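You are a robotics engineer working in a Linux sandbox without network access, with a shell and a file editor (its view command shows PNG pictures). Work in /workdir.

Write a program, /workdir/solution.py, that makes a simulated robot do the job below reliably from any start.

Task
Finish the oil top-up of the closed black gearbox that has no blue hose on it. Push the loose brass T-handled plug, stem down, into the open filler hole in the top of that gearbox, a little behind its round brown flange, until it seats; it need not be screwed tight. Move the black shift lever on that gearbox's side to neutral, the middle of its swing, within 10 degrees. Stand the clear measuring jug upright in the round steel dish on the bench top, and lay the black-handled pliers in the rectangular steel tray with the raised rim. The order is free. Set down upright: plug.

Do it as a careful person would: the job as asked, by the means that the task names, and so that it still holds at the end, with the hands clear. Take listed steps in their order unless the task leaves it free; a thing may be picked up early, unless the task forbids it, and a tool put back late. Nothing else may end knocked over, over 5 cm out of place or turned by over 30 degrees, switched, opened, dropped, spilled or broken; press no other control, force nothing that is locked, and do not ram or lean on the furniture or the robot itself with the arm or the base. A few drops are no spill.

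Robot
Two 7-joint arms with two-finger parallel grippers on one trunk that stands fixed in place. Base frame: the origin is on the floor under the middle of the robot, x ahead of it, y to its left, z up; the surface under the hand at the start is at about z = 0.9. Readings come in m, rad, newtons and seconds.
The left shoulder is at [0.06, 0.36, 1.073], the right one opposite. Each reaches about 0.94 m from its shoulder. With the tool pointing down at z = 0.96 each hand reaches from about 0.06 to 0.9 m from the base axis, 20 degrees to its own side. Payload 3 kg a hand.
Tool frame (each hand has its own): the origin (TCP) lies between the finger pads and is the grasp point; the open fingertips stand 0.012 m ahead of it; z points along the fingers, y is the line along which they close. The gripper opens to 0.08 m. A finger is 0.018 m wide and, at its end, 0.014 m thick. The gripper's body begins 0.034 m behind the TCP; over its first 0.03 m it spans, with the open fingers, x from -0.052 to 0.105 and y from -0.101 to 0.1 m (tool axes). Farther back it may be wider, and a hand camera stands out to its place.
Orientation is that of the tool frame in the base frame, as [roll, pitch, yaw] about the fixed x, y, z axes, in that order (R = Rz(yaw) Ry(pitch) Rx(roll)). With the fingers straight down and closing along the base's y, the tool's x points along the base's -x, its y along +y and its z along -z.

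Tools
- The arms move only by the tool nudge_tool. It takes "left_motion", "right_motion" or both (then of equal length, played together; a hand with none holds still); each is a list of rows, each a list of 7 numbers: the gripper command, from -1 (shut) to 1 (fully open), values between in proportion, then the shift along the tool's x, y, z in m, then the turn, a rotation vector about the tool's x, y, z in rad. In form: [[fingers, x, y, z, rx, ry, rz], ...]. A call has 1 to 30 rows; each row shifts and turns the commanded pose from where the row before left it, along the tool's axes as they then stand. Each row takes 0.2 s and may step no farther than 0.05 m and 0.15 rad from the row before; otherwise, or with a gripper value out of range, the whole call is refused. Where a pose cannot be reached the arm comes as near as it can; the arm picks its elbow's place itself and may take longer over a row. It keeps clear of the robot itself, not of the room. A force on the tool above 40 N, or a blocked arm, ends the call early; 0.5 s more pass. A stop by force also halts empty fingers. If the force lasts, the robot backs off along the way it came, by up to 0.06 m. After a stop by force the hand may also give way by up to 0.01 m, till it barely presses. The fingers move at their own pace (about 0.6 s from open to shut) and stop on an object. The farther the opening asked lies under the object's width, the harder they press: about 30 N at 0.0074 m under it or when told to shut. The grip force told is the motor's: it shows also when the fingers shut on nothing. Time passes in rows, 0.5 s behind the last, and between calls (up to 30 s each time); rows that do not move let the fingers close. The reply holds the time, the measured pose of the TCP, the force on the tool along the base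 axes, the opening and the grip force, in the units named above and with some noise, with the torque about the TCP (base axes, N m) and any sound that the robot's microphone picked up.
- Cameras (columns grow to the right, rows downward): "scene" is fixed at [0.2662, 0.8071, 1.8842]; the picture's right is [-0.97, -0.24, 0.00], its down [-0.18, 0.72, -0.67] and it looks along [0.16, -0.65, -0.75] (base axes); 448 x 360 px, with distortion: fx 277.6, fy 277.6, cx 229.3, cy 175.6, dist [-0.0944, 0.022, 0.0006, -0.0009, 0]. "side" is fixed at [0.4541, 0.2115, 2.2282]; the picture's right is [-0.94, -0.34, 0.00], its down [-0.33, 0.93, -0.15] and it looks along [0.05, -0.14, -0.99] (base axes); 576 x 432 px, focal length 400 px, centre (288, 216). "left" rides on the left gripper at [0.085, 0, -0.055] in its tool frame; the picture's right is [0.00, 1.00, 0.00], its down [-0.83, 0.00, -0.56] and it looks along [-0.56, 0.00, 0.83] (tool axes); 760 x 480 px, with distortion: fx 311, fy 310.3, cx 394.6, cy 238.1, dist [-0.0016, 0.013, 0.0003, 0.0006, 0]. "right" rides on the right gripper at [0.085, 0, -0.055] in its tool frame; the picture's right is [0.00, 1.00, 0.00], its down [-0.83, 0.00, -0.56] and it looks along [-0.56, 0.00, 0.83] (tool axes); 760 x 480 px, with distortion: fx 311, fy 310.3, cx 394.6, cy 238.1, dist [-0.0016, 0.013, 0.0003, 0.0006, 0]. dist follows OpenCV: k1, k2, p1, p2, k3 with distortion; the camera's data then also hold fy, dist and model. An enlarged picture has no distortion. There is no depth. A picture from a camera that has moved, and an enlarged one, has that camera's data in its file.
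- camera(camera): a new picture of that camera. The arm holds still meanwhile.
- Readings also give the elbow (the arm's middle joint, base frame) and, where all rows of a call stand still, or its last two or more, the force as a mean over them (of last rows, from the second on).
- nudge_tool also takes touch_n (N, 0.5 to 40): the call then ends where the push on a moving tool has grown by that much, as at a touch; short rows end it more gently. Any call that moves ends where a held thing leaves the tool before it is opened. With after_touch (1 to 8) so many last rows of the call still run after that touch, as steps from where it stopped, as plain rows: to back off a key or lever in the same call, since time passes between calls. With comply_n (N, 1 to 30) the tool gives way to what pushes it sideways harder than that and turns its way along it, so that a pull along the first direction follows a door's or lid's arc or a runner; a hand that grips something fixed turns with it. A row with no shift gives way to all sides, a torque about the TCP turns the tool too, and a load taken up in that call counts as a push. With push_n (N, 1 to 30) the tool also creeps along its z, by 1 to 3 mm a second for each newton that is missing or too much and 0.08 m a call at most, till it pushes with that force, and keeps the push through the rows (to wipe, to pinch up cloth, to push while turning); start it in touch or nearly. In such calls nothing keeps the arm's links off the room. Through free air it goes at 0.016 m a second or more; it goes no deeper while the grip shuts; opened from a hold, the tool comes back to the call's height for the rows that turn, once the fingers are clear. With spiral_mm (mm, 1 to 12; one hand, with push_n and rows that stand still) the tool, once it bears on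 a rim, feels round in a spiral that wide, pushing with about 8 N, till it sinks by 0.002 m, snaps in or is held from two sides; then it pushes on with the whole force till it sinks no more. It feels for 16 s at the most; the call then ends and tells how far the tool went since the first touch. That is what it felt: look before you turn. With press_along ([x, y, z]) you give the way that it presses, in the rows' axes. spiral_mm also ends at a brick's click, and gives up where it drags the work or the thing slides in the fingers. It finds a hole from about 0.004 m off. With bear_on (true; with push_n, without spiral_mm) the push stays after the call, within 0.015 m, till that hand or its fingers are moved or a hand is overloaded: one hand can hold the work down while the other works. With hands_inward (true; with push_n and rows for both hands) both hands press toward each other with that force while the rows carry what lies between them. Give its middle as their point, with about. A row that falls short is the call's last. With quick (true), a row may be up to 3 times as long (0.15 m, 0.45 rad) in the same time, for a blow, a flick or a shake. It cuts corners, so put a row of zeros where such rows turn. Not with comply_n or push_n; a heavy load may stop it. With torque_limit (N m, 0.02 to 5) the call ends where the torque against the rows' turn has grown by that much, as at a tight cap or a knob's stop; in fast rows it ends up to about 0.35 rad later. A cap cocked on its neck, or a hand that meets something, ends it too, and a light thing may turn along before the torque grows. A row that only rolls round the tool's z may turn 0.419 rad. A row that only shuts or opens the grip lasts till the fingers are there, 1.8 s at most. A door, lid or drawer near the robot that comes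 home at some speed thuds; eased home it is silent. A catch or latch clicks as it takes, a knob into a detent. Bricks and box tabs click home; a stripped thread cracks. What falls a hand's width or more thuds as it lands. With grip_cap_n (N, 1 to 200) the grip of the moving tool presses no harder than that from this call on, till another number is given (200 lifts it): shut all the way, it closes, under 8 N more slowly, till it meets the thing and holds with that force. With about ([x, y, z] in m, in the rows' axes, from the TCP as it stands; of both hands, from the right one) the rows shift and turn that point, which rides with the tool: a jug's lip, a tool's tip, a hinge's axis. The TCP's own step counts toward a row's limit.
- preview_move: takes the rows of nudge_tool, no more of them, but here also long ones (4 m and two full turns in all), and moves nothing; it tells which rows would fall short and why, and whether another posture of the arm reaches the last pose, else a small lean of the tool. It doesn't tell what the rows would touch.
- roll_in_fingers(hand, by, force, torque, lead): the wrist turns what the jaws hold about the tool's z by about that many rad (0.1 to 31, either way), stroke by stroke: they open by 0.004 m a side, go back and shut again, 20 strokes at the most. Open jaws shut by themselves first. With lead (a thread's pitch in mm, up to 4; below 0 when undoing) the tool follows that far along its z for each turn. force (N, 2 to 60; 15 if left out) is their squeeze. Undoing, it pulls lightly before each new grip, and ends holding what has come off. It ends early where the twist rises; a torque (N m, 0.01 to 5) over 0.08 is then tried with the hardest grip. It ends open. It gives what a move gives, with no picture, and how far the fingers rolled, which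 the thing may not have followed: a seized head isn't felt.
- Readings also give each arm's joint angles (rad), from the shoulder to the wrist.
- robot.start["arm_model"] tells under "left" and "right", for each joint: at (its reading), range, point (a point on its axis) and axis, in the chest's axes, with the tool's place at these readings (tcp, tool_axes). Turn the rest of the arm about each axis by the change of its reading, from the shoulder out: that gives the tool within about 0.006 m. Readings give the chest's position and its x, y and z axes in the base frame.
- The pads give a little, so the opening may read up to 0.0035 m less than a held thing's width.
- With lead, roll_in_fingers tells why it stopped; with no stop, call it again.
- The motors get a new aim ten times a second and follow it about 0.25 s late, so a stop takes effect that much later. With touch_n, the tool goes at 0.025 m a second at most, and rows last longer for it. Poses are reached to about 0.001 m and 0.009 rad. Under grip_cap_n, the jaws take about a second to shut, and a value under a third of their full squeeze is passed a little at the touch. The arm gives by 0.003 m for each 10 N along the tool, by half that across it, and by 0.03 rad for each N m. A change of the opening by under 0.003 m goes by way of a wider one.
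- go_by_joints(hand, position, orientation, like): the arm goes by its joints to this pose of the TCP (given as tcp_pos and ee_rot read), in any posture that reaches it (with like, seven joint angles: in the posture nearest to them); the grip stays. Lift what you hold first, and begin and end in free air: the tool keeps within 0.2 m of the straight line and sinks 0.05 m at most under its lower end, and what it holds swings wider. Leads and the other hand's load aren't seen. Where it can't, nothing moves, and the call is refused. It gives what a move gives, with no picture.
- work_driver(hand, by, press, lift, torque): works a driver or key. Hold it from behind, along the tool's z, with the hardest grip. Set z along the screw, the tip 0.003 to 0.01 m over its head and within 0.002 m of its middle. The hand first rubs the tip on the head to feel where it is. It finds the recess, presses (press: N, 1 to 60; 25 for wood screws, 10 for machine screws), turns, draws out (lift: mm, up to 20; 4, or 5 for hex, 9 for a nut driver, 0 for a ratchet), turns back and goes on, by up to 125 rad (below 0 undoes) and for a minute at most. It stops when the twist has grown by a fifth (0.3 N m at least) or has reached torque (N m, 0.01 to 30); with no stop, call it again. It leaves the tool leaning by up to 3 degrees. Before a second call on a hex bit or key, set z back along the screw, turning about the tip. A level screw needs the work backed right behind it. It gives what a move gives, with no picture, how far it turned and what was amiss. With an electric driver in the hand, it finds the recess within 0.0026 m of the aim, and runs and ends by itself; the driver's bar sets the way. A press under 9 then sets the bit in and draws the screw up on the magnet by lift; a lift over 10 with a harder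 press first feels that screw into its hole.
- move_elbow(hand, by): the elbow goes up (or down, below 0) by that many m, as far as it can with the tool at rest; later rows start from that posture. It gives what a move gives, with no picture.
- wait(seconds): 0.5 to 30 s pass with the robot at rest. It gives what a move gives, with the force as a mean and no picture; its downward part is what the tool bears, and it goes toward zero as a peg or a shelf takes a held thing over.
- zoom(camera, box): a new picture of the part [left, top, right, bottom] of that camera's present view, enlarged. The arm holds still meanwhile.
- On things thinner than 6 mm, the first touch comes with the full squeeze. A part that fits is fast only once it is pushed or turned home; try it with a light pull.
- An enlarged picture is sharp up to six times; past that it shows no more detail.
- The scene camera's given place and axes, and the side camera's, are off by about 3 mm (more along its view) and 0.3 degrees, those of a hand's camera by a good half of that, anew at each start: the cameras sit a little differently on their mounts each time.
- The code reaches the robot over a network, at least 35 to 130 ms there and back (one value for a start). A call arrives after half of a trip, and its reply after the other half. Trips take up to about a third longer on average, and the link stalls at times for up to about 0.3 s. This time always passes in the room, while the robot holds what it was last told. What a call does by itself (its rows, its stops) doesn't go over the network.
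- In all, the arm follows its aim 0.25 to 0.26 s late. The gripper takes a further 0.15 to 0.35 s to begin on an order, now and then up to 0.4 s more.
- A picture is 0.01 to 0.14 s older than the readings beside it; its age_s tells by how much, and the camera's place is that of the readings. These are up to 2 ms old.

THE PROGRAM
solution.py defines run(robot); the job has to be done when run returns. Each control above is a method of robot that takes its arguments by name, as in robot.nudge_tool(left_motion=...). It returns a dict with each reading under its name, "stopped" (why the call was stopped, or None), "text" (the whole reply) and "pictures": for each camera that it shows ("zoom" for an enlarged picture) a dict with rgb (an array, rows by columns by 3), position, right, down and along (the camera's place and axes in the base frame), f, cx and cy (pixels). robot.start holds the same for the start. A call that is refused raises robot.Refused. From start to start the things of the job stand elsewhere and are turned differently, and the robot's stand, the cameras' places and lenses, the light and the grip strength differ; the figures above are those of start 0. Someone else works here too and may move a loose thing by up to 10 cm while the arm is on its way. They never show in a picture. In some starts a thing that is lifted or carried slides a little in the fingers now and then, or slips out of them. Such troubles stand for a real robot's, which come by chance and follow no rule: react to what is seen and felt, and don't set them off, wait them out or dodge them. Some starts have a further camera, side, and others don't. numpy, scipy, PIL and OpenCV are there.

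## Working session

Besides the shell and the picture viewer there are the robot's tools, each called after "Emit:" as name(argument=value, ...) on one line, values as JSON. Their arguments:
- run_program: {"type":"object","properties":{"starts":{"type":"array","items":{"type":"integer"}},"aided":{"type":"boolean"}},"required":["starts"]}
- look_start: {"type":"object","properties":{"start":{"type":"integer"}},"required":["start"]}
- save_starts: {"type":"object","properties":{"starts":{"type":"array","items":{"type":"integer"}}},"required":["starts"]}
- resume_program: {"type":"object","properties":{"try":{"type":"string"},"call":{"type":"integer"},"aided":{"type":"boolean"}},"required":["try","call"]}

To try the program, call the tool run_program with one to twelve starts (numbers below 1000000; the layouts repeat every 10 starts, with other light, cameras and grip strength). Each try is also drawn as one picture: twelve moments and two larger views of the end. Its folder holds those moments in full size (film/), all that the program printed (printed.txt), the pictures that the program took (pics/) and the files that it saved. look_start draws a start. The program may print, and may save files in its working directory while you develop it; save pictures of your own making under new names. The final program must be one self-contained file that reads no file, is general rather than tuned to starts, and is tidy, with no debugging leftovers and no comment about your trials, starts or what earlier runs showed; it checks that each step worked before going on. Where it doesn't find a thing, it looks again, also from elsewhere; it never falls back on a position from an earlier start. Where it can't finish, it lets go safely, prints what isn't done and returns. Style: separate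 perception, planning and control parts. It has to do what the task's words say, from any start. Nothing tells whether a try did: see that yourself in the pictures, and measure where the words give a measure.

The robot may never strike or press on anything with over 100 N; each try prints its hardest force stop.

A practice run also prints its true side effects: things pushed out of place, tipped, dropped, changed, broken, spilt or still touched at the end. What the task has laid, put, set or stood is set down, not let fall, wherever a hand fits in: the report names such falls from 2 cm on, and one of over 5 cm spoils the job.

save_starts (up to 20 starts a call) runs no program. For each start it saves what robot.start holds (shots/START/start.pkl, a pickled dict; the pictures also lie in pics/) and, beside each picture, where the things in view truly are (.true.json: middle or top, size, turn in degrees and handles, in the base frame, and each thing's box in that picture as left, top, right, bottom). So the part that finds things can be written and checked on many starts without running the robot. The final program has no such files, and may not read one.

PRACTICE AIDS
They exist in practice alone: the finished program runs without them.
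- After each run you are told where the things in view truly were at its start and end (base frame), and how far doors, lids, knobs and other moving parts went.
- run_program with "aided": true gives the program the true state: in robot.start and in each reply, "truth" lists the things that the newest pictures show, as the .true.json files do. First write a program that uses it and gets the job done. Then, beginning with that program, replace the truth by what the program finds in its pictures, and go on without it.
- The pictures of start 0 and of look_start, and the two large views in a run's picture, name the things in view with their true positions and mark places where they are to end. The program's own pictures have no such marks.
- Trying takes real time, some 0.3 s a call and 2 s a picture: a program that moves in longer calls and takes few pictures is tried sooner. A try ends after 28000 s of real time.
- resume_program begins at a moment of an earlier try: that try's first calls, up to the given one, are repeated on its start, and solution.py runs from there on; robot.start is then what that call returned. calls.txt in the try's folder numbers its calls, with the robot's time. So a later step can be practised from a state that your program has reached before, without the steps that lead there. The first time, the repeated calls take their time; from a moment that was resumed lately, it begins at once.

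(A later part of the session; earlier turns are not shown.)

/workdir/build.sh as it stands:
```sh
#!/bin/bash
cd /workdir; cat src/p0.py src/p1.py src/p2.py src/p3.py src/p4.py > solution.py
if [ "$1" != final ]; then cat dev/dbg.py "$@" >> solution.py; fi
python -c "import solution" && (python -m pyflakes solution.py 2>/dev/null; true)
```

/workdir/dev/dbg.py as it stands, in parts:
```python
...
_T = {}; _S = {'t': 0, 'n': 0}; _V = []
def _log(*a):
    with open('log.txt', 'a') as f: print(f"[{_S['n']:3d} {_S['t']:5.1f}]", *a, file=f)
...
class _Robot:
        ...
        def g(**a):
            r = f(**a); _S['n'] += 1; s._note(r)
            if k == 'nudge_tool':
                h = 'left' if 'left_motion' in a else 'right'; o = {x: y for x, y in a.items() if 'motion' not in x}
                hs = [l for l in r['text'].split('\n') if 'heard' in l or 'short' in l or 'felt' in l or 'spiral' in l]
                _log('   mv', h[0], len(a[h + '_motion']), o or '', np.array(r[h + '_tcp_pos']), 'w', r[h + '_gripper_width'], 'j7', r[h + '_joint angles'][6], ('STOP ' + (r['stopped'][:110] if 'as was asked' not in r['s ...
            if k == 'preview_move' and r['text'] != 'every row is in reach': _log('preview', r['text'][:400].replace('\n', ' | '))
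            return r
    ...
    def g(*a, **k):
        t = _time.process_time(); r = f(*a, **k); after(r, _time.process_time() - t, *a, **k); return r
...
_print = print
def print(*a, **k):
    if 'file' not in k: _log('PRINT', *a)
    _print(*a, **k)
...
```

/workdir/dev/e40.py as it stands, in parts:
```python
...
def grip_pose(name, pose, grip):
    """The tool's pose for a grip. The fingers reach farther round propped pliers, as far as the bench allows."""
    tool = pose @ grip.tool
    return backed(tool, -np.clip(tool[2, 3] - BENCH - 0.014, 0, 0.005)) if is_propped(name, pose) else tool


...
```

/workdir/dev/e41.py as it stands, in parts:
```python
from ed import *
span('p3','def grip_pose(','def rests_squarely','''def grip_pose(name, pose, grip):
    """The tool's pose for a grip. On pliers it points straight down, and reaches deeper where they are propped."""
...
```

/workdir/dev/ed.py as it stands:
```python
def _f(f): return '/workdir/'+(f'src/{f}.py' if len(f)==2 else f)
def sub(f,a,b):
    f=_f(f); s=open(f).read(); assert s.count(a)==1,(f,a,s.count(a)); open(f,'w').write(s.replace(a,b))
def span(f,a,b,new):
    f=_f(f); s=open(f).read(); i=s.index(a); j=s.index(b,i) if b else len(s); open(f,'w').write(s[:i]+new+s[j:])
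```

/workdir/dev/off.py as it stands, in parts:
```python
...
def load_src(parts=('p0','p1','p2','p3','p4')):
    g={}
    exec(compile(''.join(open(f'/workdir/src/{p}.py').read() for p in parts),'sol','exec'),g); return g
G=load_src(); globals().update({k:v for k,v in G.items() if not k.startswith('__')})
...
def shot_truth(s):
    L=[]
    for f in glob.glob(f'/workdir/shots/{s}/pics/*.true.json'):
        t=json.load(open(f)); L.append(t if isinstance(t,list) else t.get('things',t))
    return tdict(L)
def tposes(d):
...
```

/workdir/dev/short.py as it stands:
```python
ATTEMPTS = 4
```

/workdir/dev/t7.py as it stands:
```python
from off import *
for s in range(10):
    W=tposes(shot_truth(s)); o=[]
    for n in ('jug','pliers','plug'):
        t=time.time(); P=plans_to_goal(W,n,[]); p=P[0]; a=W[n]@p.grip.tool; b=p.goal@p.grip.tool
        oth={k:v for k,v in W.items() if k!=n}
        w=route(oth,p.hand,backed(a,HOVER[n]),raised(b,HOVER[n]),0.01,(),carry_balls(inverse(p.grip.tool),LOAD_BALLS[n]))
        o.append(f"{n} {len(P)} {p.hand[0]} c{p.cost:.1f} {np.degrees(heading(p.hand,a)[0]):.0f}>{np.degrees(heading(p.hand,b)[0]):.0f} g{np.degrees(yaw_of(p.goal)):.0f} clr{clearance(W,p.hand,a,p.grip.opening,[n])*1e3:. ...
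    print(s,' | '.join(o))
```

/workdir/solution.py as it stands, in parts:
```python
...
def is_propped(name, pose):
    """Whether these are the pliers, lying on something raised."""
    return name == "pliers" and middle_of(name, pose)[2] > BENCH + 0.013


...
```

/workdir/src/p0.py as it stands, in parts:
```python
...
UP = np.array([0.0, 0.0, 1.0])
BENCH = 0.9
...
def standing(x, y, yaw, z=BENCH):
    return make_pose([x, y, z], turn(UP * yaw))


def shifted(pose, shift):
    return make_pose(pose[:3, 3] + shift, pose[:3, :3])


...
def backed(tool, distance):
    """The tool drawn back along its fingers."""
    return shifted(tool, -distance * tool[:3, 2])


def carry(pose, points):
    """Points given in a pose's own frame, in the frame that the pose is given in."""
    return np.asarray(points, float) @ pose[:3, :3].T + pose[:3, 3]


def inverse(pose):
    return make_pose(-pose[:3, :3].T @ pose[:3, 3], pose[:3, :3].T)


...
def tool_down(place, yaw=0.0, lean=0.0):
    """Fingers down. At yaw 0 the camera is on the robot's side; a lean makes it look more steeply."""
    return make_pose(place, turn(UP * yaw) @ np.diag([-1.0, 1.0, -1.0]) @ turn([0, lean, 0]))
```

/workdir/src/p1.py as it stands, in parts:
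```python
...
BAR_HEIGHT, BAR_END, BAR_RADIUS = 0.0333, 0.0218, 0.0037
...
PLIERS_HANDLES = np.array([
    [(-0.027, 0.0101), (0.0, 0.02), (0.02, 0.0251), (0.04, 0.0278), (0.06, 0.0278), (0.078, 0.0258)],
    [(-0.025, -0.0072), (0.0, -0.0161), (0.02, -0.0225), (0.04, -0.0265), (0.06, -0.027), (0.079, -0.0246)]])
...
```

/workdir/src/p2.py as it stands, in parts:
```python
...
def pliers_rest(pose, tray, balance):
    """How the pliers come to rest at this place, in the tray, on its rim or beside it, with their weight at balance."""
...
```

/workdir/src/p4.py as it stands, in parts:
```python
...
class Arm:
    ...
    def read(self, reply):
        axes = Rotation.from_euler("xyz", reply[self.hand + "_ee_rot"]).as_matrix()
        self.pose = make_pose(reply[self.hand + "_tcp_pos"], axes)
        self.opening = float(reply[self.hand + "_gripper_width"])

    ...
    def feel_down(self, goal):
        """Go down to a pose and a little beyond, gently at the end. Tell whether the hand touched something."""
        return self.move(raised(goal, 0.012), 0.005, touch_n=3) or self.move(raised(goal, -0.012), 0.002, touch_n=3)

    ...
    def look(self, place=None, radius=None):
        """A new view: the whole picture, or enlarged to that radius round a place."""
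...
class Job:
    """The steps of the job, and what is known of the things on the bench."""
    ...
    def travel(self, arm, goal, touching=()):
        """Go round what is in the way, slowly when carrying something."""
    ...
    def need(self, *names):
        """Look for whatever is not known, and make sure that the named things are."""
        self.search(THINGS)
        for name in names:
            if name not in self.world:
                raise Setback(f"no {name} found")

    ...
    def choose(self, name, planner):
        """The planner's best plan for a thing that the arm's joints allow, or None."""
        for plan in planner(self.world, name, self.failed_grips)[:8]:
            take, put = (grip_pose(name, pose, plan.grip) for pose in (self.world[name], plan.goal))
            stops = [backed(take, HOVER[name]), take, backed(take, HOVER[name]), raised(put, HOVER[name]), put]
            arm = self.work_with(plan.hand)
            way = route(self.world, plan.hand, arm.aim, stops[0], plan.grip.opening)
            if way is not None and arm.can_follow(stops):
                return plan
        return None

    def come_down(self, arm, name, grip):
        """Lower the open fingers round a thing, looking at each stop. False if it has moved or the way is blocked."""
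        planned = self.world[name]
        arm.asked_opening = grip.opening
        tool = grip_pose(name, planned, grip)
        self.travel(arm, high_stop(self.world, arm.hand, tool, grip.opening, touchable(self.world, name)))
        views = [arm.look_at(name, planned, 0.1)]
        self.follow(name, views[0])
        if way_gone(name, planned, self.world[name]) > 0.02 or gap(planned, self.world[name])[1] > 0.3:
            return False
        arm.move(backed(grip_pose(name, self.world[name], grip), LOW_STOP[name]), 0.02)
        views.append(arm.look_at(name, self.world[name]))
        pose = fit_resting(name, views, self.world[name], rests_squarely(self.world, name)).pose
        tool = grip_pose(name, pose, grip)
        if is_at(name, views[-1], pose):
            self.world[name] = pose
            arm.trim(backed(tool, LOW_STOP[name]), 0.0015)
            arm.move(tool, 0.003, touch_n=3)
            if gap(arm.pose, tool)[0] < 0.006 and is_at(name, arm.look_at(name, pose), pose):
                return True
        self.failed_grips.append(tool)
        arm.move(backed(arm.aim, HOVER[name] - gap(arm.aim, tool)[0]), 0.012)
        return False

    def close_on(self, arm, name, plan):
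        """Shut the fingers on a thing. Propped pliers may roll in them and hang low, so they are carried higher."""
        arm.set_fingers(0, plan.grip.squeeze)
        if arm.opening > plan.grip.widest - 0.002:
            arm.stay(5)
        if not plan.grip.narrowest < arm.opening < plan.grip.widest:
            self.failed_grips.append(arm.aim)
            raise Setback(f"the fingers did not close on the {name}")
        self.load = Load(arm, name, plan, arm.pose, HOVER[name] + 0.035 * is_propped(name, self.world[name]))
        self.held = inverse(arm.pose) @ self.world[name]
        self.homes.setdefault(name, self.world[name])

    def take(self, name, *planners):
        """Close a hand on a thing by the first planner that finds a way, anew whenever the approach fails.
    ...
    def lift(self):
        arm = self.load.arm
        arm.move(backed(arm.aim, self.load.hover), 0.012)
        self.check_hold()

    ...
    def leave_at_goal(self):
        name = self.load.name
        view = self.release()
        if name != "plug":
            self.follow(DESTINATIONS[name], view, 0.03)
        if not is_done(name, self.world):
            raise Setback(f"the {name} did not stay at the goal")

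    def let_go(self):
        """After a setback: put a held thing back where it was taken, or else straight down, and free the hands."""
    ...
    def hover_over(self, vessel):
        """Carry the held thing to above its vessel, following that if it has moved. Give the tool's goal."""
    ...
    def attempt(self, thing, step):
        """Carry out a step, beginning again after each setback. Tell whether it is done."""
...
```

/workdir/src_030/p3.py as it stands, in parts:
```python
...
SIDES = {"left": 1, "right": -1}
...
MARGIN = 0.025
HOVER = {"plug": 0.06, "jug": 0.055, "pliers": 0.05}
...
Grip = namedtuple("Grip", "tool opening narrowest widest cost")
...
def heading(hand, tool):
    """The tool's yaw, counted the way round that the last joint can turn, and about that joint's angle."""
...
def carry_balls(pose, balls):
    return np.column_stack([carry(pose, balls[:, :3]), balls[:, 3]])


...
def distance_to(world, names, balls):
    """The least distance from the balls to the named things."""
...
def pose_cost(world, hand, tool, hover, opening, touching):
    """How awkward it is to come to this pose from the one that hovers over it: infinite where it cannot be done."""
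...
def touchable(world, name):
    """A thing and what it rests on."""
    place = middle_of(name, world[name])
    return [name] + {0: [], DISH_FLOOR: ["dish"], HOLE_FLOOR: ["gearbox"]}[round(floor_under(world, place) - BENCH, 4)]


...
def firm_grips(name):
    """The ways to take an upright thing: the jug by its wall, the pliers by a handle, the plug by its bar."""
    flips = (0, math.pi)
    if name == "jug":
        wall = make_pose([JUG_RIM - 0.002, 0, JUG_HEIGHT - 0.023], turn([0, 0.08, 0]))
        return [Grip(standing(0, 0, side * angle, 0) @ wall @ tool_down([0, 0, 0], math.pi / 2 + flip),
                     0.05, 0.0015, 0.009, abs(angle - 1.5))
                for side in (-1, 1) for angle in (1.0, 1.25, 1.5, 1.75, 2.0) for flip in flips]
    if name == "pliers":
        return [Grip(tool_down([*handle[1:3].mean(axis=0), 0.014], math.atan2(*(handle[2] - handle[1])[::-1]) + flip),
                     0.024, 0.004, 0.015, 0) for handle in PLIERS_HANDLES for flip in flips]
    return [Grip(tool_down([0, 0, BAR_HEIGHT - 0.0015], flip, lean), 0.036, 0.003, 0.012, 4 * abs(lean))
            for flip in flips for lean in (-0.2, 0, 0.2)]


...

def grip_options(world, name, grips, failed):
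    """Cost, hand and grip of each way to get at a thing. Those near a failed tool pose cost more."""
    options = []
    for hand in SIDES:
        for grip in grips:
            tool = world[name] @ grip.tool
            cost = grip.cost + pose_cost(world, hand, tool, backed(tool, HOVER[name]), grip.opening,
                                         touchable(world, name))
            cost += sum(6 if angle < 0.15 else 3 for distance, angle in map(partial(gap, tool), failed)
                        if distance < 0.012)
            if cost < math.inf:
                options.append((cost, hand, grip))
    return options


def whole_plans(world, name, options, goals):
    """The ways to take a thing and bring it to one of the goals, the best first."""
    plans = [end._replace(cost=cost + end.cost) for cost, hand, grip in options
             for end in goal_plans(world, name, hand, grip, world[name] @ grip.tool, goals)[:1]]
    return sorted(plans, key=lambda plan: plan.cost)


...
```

View /workdir/v/a.png

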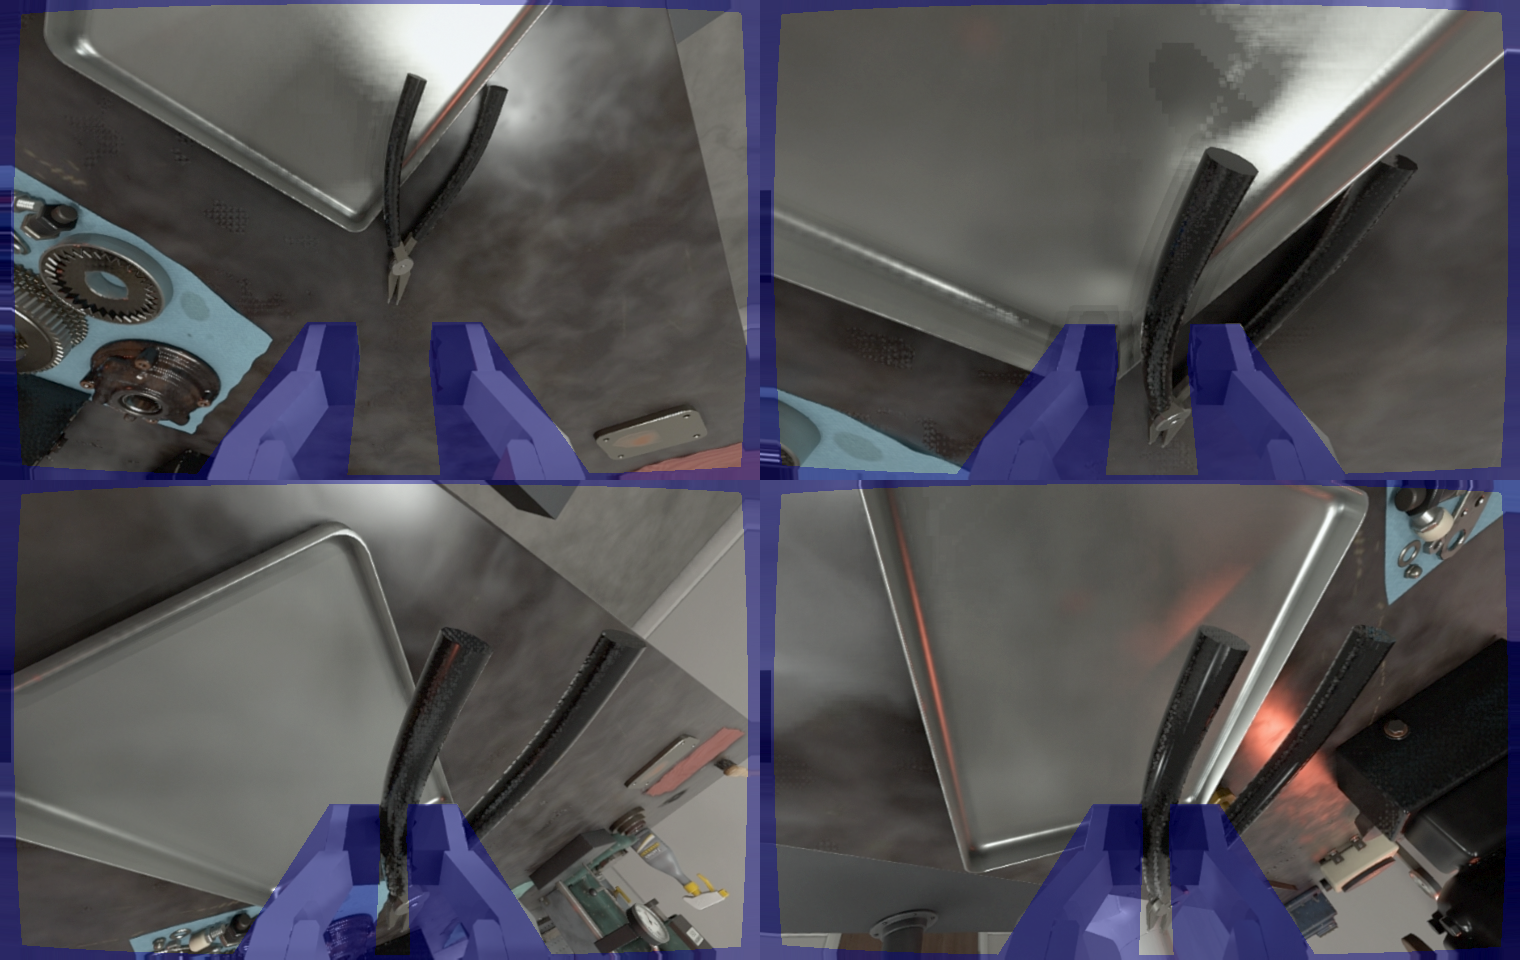

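```bash
cd /workdir/dev; cat > t30.py <<'EOF'
from off import *
from collections import Counter
rng=np.random.default_rng(0); T=standing(.4,.4,0); W={'tray':T}
def room(tool,opening):
    swept=[(x,y,0.008,0.004) for x in (-0.005,0.005) for y in np.linspace(-1,1,9)*(opening/2+0.01)]
    return distance_to(W,['tray'],carry_balls(tool,np.array(swept)))
def room2(tool,opening,shut):
    swept=[(x,s*y,0.008,0.004) for x in (-0.005,0.005) for s in(-1,1) for y in np.linspace(shut/2+.004,opening/2+0.01,5)]
    return distance_to(W,['tray'],carry_balls(tool,np.array(swept)))
def G1(k): return [Grip(tool_down([*h[k:k+2].mean(axis=0),0.014],math.atan2(*(h[k+1]-h[k])[::-1])),.024,.004,.015,0) for h in PLIERS_HANDLES]
wide=[Grip(tool_down([.025,.001,.014],0),.076,.05,.07,0)]
R=[]
while len(R)<600:
    s=rng.choice([-1,1]); short=rng.random()<.4
    p=(s*.116,rng.uniform(-.08,.08)) if short else (rng.uniform(-.11,.11),s*.086)
    yaw=np.pi/2*short+np.pi*rng.integers(2)+rng.normal(0,.35) if rng.random()<.5 else rng.uniform(-3.14,3.14)
    P=standing(*carry(T,[*p,0])[:2],yaw)@standing(rng.uniform(-.07,.09),rng.uniform(-.03,.03),0,0)
    P=pliers_rest(P,T,-.015)
    if not is_propped('pliers',P) : continue
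    R.append([max(room(grip_pose('pliers',P,g),g.opening) for g in G1(k)) for k in (1,2,3)]+[room2(grip_pose('pliers',P,wide[0]),.076,.055)])
R=np.array(R)
for m in (0,.003,.006):
    print(m,[(c,round((R[:,c].max(axis=1)>m).mean(),3)) for c in ([0],[0,1],[0,2],[0,1,2],[0,3],[0,2,3],[0,1,2,3])])
EOF
python t30.py
```

```text
0 [([0], np.float64(0.833)), ([0, 1], np.float64(0.957)), ([0, 2], np.float64(0.988)), ([0, 1, 2], np.float64(0.992)), ([0, 3], np.float64(0.933)), ([0, 2, 3], np.float64(1.0)), ([0, 1, 2, 3], np.float64(1.0))]
0.003 [([0], np.float64(0.707)), ([0, 1], np.float64(0.883)), ([0, 2], np.float64(0.963)), ([0, 1, 2], np.float64(0.968)), ([0, 3], np.float64(0.86)), ([0, 2, 3], np.float64(0.998)), ([0, 1, 2, 3], np.float64(0.998))]
0.006 [([0], np.float64(0.567)), ([0, 1], np.float64(0.792)), ([0, 2], np.float64(0.915)), ([0, 1, 2], np.float64(0.917)), ([0, 3], np.float64(0.758)), ([0, 2, 3], np.float64(0.97)), ([0, 1, 2, 3], np.float64(0.972))]
```

```bash
cd /workdir/dev; cat > e42.py <<'EOF'
from ed import *
span('p3','''        return [Grip(tool_down([*handle[1:3]''','''    return [Grip(tool_down([0, 0, BAR_HEIGHT''','''        return [Grip(tool_down([*(start + end) / 2, 0.014], math.atan2(*(end - start)[::-1]) + flip),
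                     0.024, 0.004, 0.015, cost) for handle in PLIERS_HANDLES for flip in flips
                for start, end, cost in ((*handle[1:3], 0), (*handle[3:5], 3))]
''')
span('p3','def grip_options(','def whole_plans','''def rim_cost(world, tool, opening):
    """What it costs that the closing fingertips may pinch the tray's rim."""
    swept = np.array([(x, y, 0.008, 0.004) for x in (-0.005, 0.005)
                      for y in np.linspace(-1, 1, 9) * (opening / 2 + 0.01)])
    return 10 * max(0.0, 1 - distance_to(world, ["tray"], carry_balls(tool, swept)) / 0.016) ** 2


def grip_options(world, name, grips, failed):
    """Cost, hand and grip of each way to get at a thing. Those near a failed tool pose cost more."""
    options = []
    for hand in SIDES:
        for grip in grips:
            tool = grip_pose(name, world[name], grip)
            cost = grip.cost + pose_cost(world, hand, tool, backed(tool, HOVER[name]), grip.opening,
                                         touchable(world, name))
            cost += rim_cost(world, tool, grip.opening) if name == "pliers" else 0
            cost += sum(6 if angle < 0.15 else 3 for distance, angle in map(partial(gap, tool), failed)
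                        if distance < 0.012)
            if cost < math.inf:
                options.append((cost, hand, grip))
    return options


''')
sub('p3','''    """A thing and what it rests on."""
    place''','''    """A thing and what it may rest on."""
    if name == "pliers":
        return [name, "tray"]
    place''')
sub('p4','''        """Shut the fingers on a thing. Propped pliers may roll in them and hang low, so they are carried higher."""''',
'''        """Shut the fingers on a thing. They level the pliers, but propped ones may hang low and are carried higher."""''')
sub('p4','''        self.held = inverse(arm.pose) @ self.world[name]
        self.homes''','''        self.held = inverse(plan.grip.tool) if name == "pliers" else inverse(arm.pose) @ self.world[name]
        self.homes''')
EOF
python e42.py; cd ..; cat > dev/spot.py <<'EOF'
# dev: carry the pliers by each kind of grip and log how they hang
def run(robot):
    global firm_grips
    try:
        job = Job(_Robot(robot)); job.need('tray', 'pliers'); job.attempt("pliers", partial(job.move_into, "pliers"))
        fg = firm_grips
        for k in (1, 3, 5, 7):
            firm_grips = lambda name: [fg(name)[k]]
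            try:
                job.take('pliers', plans_to_goal); arm = job.load.arm; job.lift(); arm.look(); t1 = dict(_T['circlip pliers'])
                job.travel(arm, shifted(arm.aim, [.06, .08, .02])); arm.look(); t2 = dict(_T['circlip pliers'])
                tool = job.hover_over('tray'); touched = arm.feel_down(tool); dz = arm.pose[2, 3] - tool[2, 3]; job.leave_at_goal()
                print('grip', k, 'tilt', t1['tilt'], t2['tilt'], 'touch', touched, round(dz, 4))
            except Setback as e:
                print('grip', k, e); job.let_go(); job.world.pop('pliers', None); job.need('tray', 'pliers')
    except Exception: _log(_tb.format_exc()); _print(_tb.format_exc()[-600:])
EOF
./build.sh dev/spot.py dev/short.py; awk 'length>120 {print FILENAME": "FNR}' src/*.py; cd dev; python t7.py | cut -d'|' -f2
```

```text
 pliers 8 l c1.7 -82>-72 g94 clr12 w2 0.1s 
 pliers 7 l c2.6 66>-3 g15 clr32 w2 0.1s 
 pliers 8 l c1.9 -114>-25 g173 clr33 w2 0.1s 
 pliers 8 l c2.7 -114>-101 g97 clr30 w2 0.1s 
 pliers 8 l c2.5 66>-14 g4 clr32 w2 0.1s 
 pliers 8 l c1.9 -114>-102 g96 clr30 w2 0.1s 
 pliers 8 l c1.7 -82>-77 g89 clr18 w2 0.1s 
 pliers 7 l c2.1 -82>-50 g116 clr37 w2 0.1s 
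 pliers 7 l c2.1 98>6 g-8 clr17 w2 0.0s 
 pliers 8 l c2.1 66>10 g28 clr22 w2 0.1s 
```

Emit:
run_program(starts=[0,4], aided=true)

```text
start 0: the program ran to its end; ended at 189 s after 149 calls; force stops 0; side effects: none; picture: runs/036_start0/film.png
truly, at the start (base frame, m): oil filler plug middle [0.44, 0.15, 0.918], turned -90.0 degrees; bolted gearbox middle [0.686, 0.03, 1.065], turned 90.0 degrees; bolted shift lever middle [0.615, -0.068, 1.171], turned to 31.9 degrees (shut -32.0, open 32.0); measuring jug middle [0.402, -0.18, 0.972], turned -129.0 degrees; parts dish top [0.611, -0.368, 0.914], turned -177.0 degrees; circlip pliers middle [0.572, 0.369, 0.905], turned -90.0 degrees; drying tray top [0.4, 0.416, 0.901], turned 94.0 degrees; inner mounting bolt middle [0.7, -0.157, 1.148], turned to 0.0 degrees (shut 0.0, open 14283.0); bolted output coupling middle [0.52, 0.01, 1.112], turned to 0.0 degrees (shut 0.0, open 360.0); bolt shank middle [0.7, -0.12, 1.148], slid to 0.0 (shut 0.0, open 0.063); bolt shank middle [0.7, 0.206, 1.149], slid to 0.0 (shut 0.0, open 0.042); outer mounting bolt middle [0.7, 0.233, 1.149], turned to 0.0 degrees (shut 0.0, open 9474.0)
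truly, at the end (base frame, m): oil filler plug middle [0.44, 0.15, 0.918], turned -90.0 degrees; bolted gearbox middle [0.686, 0.03, 1.065], turned 90.0 degrees; bolted shift lever middle [0.615, -0.068, 1.171], turned to 31.9 degrees (shut -32.0, open 32.0); measuring jug middle [0.402, -0.18, 0.972], turned -129.0 degrees; parts dish top [0.611, -0.368, 0.914], turned -177.0 degrees; circlip pliers middle [0.419, 0.421, 0.909], turned -76.0 degrees; drying tray top [0.4, 0.416, 0.901], turned 94.0 degrees; pliers handle middle [0.385, 0.432, 0.91], turned to -0.0 degrees (shut 0.0, open 14.0); drying tray middle [0.4, 0.416, 0.909], turned 94.0 degrees; pump drive gear middle [0.661, 0.354, 0.907], turned -96.0 degrees; pump ring gear middle [0.666, 0.354, 0.907], turned -95.0 degrees; neutral switch middle [0.639, 0.303, 0.91], turned -135.0 degrees; breather middle [0.642, 0.283, 0.907], turned 37.0 degrees; washer middle [0.64, 0.262, 0.901], turned -90.0 degrees; cap nut middle [0.643, 0.248, 0.904], turned -90.0 degrees; nut middle [0.656, 0.259, 0.903], turned -80.0 degrees
truly, parts that move: bolted shift lever turns from -32 (shut) to 32 (open) degrees: 31.9 at the start, 31.9 to 31.9 on the way, 31.9 at the end; inner mounting bolt turns from 0 (shut) to 14283 (open) degrees: 0 at the start, 0 to 0 on the way, 0 at the end; bolted output coupling turns from 0 (shut) to 360 (open) degrees: 0 at the start, 0 to 0 on the way, 0 at the end; bolt shank slides from 0 (shut) to 63 (open) mm: 0 at the start, 0 to 0 on the way, 0 at the end; bolt shank slides from 0 (shut) to 42 (open) mm: 0 at the start, 0 to 0 on the way, 0 at the end; outer mounting bolt turns from 0 (shut) to 9474 (open) degrees: 0 at the start, 0 to 0 on the way, 0 at the end; pliers handle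 turns from 0 (shut) to 14 (open) degrees: -0 at the start, -0 to 13.8 on the way, -0 at the end
grip 1 tilt 24 28 touch True 0.0014
grip 3 tilt 22 31 touch True 0.0019
grip 5 tilt 24 34 touch True 0.0141
grip 7 tilt 24 33 touch True 0.0015

start 4: the program ran to its end; ended at 207 s after 161 calls; force stops 1, the hardest at 40 N; side effects: none; picture: runs/036_start4/film.png
truly, at the start (base frame, m): oil filler plug middle [0.39, 0.15, 0.918], turned -90.0 degrees; bolted gearbox middle [0.636, 0.03, 1.065], turned 90.0 degrees; bolted shift lever middle [0.565, -0.068, 1.171], turned to 31.9 degrees (shut -32.0, open 32.0); measuring jug middle [0.291, -0.18, 0.972], turned -3.0 degrees; parts dish top [0.549, -0.299, 0.914], turned 85.0 degrees; circlip pliers middle [0.522, 0.369, 0.905], turned -90.0 degrees; drying tray top [0.347, 0.283, 0.901], turned -176.0 degrees; inner mounting bolt middle [0.65, -0.157, 1.148], turned to 0.0 degrees (shut 0.0, open 14283.0); bolt shank middle [0.65, -0.12, 1.148], slid to 0.0 (shut 0.0, open 0.063); bolted output coupling middle [0.47, 0.01, 1.112], turned to 0.0 degrees (shut 0.0, open 360.0)
truly, at the end (base frame, m): oil filler plug middle [0.39, 0.15, 0.918], turned -90.0 degrees; bolted gearbox middle [0.636, 0.03, 1.065], turned 90.0 degrees; bolted shift lever middle [0.565, -0.068, 1.171], turned to 31.9 degrees (shut -32.0, open 32.0); measuring jug middle [0.291, -0.18, 0.972], turned -3.0 degrees; parts dish top [0.549, -0.299, 0.914], turned 85.0 degrees; circlip pliers middle [0.352, 0.268, 0.909], turned -169.0 degrees; drying tray top [0.347, 0.283, 0.901], turned -176.0 degrees; pliers handle middle [0.365, 0.301, 0.91], turned to -0.0 degrees (shut 0.0, open 14.0); drying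 tray middle [0.347, 0.283, 0.909], turned -176.0 degrees; neutral switch middle [0.589, 0.303, 0.91], turned -135.0 degrees; washer middle [0.59, 0.262, 0.901], turned -90.0 degrees; breather middle [0.592, 0.283, 0.907], turned 37.0 degrees; pump drive gear middle [0.611, 0.354, 0.907], turned -96.0 degrees; shift arm middle [0.63, 0.27, 0.908], turned -109.0 degrees; pump ring gear middle [0.616, 0.354, 0.907], turned -95.0 degrees; outer mounting bolt middle [0.65, 0.233, 1.149], turned to 0.0 degrees (shut 0.0, open 9474.0)
truly, parts that move: bolted shift lever turns from -32 (shut) to 32 (open) degrees: 31.9 at the start, 31.9 to 31.9 on the way, 31.9 at the end; inner mounting bolt turns from 0 (shut) to 14283 (open) degrees: 0 at the start, 0 to 0 on the way, 0 at the end; bolt shank slides from 0 (shut) to 63 (open) mm: 0 at the start, 0 to 0 on the way, 0 at the end; bolted output coupling turns from 0 (shut) to 360 (open) degrees: 0 at the start, 0 to 0 on the way, 0 at the end; outer mounting bolt turns from 0 (shut) to 9474 (open) degrees: 0 at the start, 0 to 0 on the way, 0 at the end; bolt shank slides from 0 (shut) to 42 (open) mm: 0 at the start, 0 to 0 on the way, 0 at the end; pliers handle turns from 0 (shut) to 14 (open) degrees: -0 at the start, -0 to 13.3 on the way, -0 at the end
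grip 1 tilt 24 35 touch True 0.0012
grip 3 tilt 27 37 touch True 0.0011
grip 5 no steady sight of the tray
grip 7 tilt 25 36 touch True 0.0013
```

```bash
cd /workdir; grep -n "STOP stopped\|PRINT" runs/036_start4/log.txt | cut -c1-250; n=$(grep -n "STOP stopped" runs/036_start4/log.txt | head -1 | cut -d: -f1); sed -n "$((n-45)),$((n+10))p" runs/036_start4/log.txt | grep -v "  fit " | cut -c1-220
```

```text
188:[ 61  79.4] PRINT grip 1 tilt 24 35 touch True 0.0012
243:[ 89 113.2] PRINT grip 3 tilt 27 37 touch True 0.0011
266:[ 98 130.0]    mv l 1 {'grip_cap_n': 200} [0.4109 0.258  0.9166] w 0.0148 j7 0.4 STOP stopped in row 1 (left hand): the force on the tool passed its limit at 40 N (the readings are from after the  
296:[118 143.4] PRINT grip 5 no steady sight of the tray
394:[161 207.1] PRINT grip 7 tilt 25 36 touch True 0.0013
[ 83 105.5]    mv l 1  [0.4081 0.3142 0.9667] w 0.0095 j7 -2.494  
[ 84 107.7]    mv l 8 {'touch_n': 3} [0.4081 0.3141 0.929 ] w 0.0095 j7 -2.501  
[ 85 110.1]    mv l 13 {'touch_n': 3} [0.4084 0.3142 0.9171] w 0.0095 j7 -2.506 STOP touch 
[ 86 111.0]    mv l 1 {'grip_cap_n': 200} [0.4084 0.3142 0.917 ] w 0.0247 j7 -2.506  
[ 87 112.2]    mv l 3  [0.4079 0.3145 0.9523] w 0.0247 j7 -2.499  
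[ 88 113.2]    mv l 2  [0.4083 0.314  1.0273] w 0.0247 j7 -2.506  
[ 89 113.2] sight 1 [0.74, 0.45, 0.37, 0.24, 0.24] pliers (0.3598,0.2797,0.9030) y7 t0 err[ 3.3  0.4 -1. ] -0 1.6s
[ 89 113.2] sight 1 [0.91, 0.63, 0.38, 0.38, 0.07] tray (0.3481,0.2825,0.9000) y4 t0 err[ 1.1 -0.5  0. ] 0 0.2s
[ 89 113.2] PRINT grip 3 tilt 27 37 touch True 0.0011
[ 89 113.2] plans_to_goal pliers 2 [('l', 5.28, 5), ('r', 7.97, 5)] 0.0s
[ 91 121.1]    mv l 25  [0.413  0.2595 1.0266] w 0.0247 j7 0.407  
[ 92 121.9]    mv l 1  [0.4129 0.2594 1.0255] w 0.0247 j7 0.403  
[ 93 121.9] sight 1 [1.03, 0.5, 0.48, 0.4, 0.38] pliers (0.3574,0.2787,0.9030) y7 t0 err[ 1.  -0.6 -1. ] -1 1.8s
[ 94 125.3]    mv l 4  [0.4108 0.258  0.9515] w 0.0247 j7 0.403  
[ 96 128.8]    mv l 12 {'touch_n': 3} [0.4107 0.2581 0.9163] w 0.0248 j7 0.398  
[ 98 130.0]    mv l 1 {'grip_cap_n': 200} [0.4109 0.258  0.9166] w 0.0148 j7 0.4 STOP stopped in row 1 (left hand): the force on the tool passed its limit at 40 N (the readings are from after the  
[ 99 131.9]    mv l 5  [0.4108 0.2579 0.9166] w 0.0108 j7 0.398  
[100 133.5]    mv l 5  [0.4101 0.2582 0.9665] w 0.0107 j7 0.4  
[102 134.4]    mv l 1  [0.4101 0.2584 0.9865] w 0.0112 j7 0.4  
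[103 136.0]    mv l 5  [0.4713 0.3382 0.9864] w 0.0111 j7 0.204  
[106 137.8]    mv l 5  [0.409  0.2613 0.9868] w 0.0111 j7 0.351  
[107 138.6]    mv l 1  [0.4092 0.261  0.9662] w 0.0111 j7 0.349  
[108 138.6] sight 1 [0.88, 0.69, 0.55, 0.47, 0.45] tray (0.3482,0.2816,0.9000) y4 t0 err[ 1.2 -1.4  0. ] 0 0.4s
```

```bash
cd /workdir/dev; cat > e43.py <<'EOF'
from ed import *
span('p3','''        return [Grip(tool_down([*(start + end)''','''    return [Grip(tool_down([0, 0, BAR_HEIGHT''','''        return [Grip(tool_down([*handle[1:3].mean(axis=0), 0.014], math.atan2(*(handle[2] - handle[1])[::-1]) + flip),
                     0.024, 0.004, 0.015, 0) for handle in PLIERS_HANDLES for flip in flips]
''')
span('p3','def rim_cost(','def grip_options','')
span('p3','def grip_pose(','def rests_squarely','''def rim_room(world, tool, opening):
    """How far the closing fingertips stay from the tray's rim."""
    swept = np.array([(x, y, 0.008, 0.004) for x in (-0.005, 0.005)
                      for y in np.linspace(-1, 1, 9) * (opening / 2 + 0.01)])
    return distance_to(world, ["tray"], carry_balls(tool, swept))


def grip_pose(world, name, grip):
    """The tool's pose for a grip. Pliers are taken from straight above, propped ones deeper if no rim is near."""
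    tool = world[name] @ grip.tool
    if name != "pliers":
        return tool
    tool = tool_down(carry(tool, [0, 0, 0.008]) + UP * 0.008, math.atan2(-tool[1, 0], -tool[0, 0]))
    deeper = backed(tool, -np.clip(tool[2, 3] - BENCH - 0.016, 0, 0.004))
    return deeper if rim_room(world, deeper, grip.opening) > 0.005 else tool


''')
sub('p3','''            tool = grip_pose(name, world[name], grip)
''','''            tool = grip_pose(world, name, grip)
''')
sub('p3','''            cost += rim_cost(world, tool, grip.opening) if name == "pliers" else 0
''','''            cost += 10 * max(0.0, 1 - rim_room(world, tool, grip.opening) / 0.016) ** 2 if name == "pliers" else 0
''')
sub('p3','''    """Cost, hand and grip of each way to get at a thing. Those near a failed tool pose cost more."""''',
'''    """Cost, hand and grip of each way to get at a thing. Those near a failed one, or the tray's rim, cost more."""''')
sub('p4','''            take, put = (grip_pose(name, pose, plan.grip) for pose in (self.world[name], plan.goal))''',
'''            take, put = grip_pose(self.world, name, plan.grip), plan.goal @ plan.grip.tool''')
sub('p4','''        tool = grip_pose(name, planned, grip)''','''        tool = grip_pose(self.world, name, grip)''')
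sub('p4','''grip_pose(name, self.world[name], grip)''','''grip_pose(self.world, name, grip)''')
sub('p4','''        tool = grip_pose(name, pose, grip)''','''        tool = grip_pose({**self.world, name: pose}, name, grip)''')
EOF
python e43.py; cd ..; ./build.sh dev/rim2.py dev/short.py; awk 'length>120 {print FILENAME": "FNR}' src/*.py; cd dev; python t7.py | cut -d'|' -f2; git --version; sed -i 's#/workdir/src/#/workdir/SRC/#' /dev/null; python - <<'EOF'
import sys
from off import *
g={}
exec(''.join(open(f'/workdir/src_030/{p}.py').read() for p in ('p0','p1','p2','p3','p4')),g)
for s in range(10):
    W=tposes(shot_truth(s)); 
    print(s,[[(p.hand[0],round(float(p.cost),1),int(np.degrees(heading(p.hand,W['pliers']@p.grip.tool)[0]))) for p in f(W,'pliers',[])[:3]] for f in (g['plans_to_goal'],plans_to_goal)])
EOF
```

```text
 pliers 4 l c1.7 -82>-72 g94 clr12 w2 0.0s 
 pliers 3 l c2.6 66>-3 g15 clr32 w2 0.0s 
 pliers 4 l c1.9 -114>-25 g173 clr33 w2 0.0s 
 pliers 4 l c2.7 -114>-101 g97 clr30 w2 0.0s 
 pliers 4 l c2.5 66>-14 g4 clr32 w2 0.1s 
 pliers 4 l c1.9 -114>-102 g96 clr30 w2 0.1s 
 pliers 4 l c1.7 -82>-77 g89 clr18 w2 0.1s 
 pliers 3 l c2.1 -82>-50 g116 clr37 w2 0.0s 
 pliers 4 l c2.1 98>6 g-8 clr17 w2 0.0s 
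 pliers 4 l c2.1 66>10 g28 clr22 w2 0.1s 
0 [[('l', 2.1, -114), ('l', 2.4, -82), ('l', 2.5, 65)], [('l', 1.7, -82), ('l', 2.1, -114), ('l', 2.5, 65)]]
1 [[('l', 2.6, 65), ('l', 2.9, -114), ('l', 3.9, -82)], [('l', 2.6, 65), ('l', 2.9, -114), ('l', 2.9, -82)]]
2 [[('l', 1.9, -114), ('l', 2.2, 65), ('l', 2.4, -82)], [('l', 1.9, -114), ('l', 1.9, -82), ('l', 2.2, 65)]]
3 [[('l', 2.7, -114), ('l', 3.9, 65), ('l', 5.1, -82)], [('l', 2.7, -114), ('l', 3.9, 65), ('l', 7.2, -82)]]
4 [[('l', 2.5, 65), ('l', 2.9, -114)], [('l', 2.5, 65), ('l', 2.9, -114), ('l', 10.4, -82)]]
5 [[('l', 1.9, -114), ('l', 2.2, 65)], [('l', 1.9, -114), ('l', 2.2, 65), ('l', 8.5, -82)]]
6 [[('l', 1.8, -114), ('l', 2.0, -82), ('l', 2.0, 65)], [('l', 1.7, -82), ('l', 1.8, -114), ('l', 2.0, 65)]]
7 [[('l', 2.1, -82), ('l', 2.3, -114), ('l', 3.0, 65)], [('l', 2.1, -82), ('l', 2.3, -114), ('l', 3.0, 65)]]
8 [[('l', 2.3, 97), ('l', 2.5, 65), ('l', 2.7, -114)], [('l', 2.1, 97), ('l', 2.5, 65), ('l', 2.7, -114)]]
9 [[('l', 2.2, 65), ('l', 2.3, -114)], [('l', 2.1, 65), ('l', 2.2, -114), ('l', 23.2, -82)]]bash: git: command not found
sed: couldn't edit /dev/null: not a regular file
```

```bash
cd /workdir/dev; python - <<'EOF'
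from ed import *
sub('p3','grip.opening) / 0.016) ** 2','grip.opening) / MARGIN) ** 2')
EOF
cd ..; ./build.sh dev/rim2.py dev/short.py; awk 'length>120 {print FILENAME": "FNR}' src/*.py
```

```text
(no output)
```

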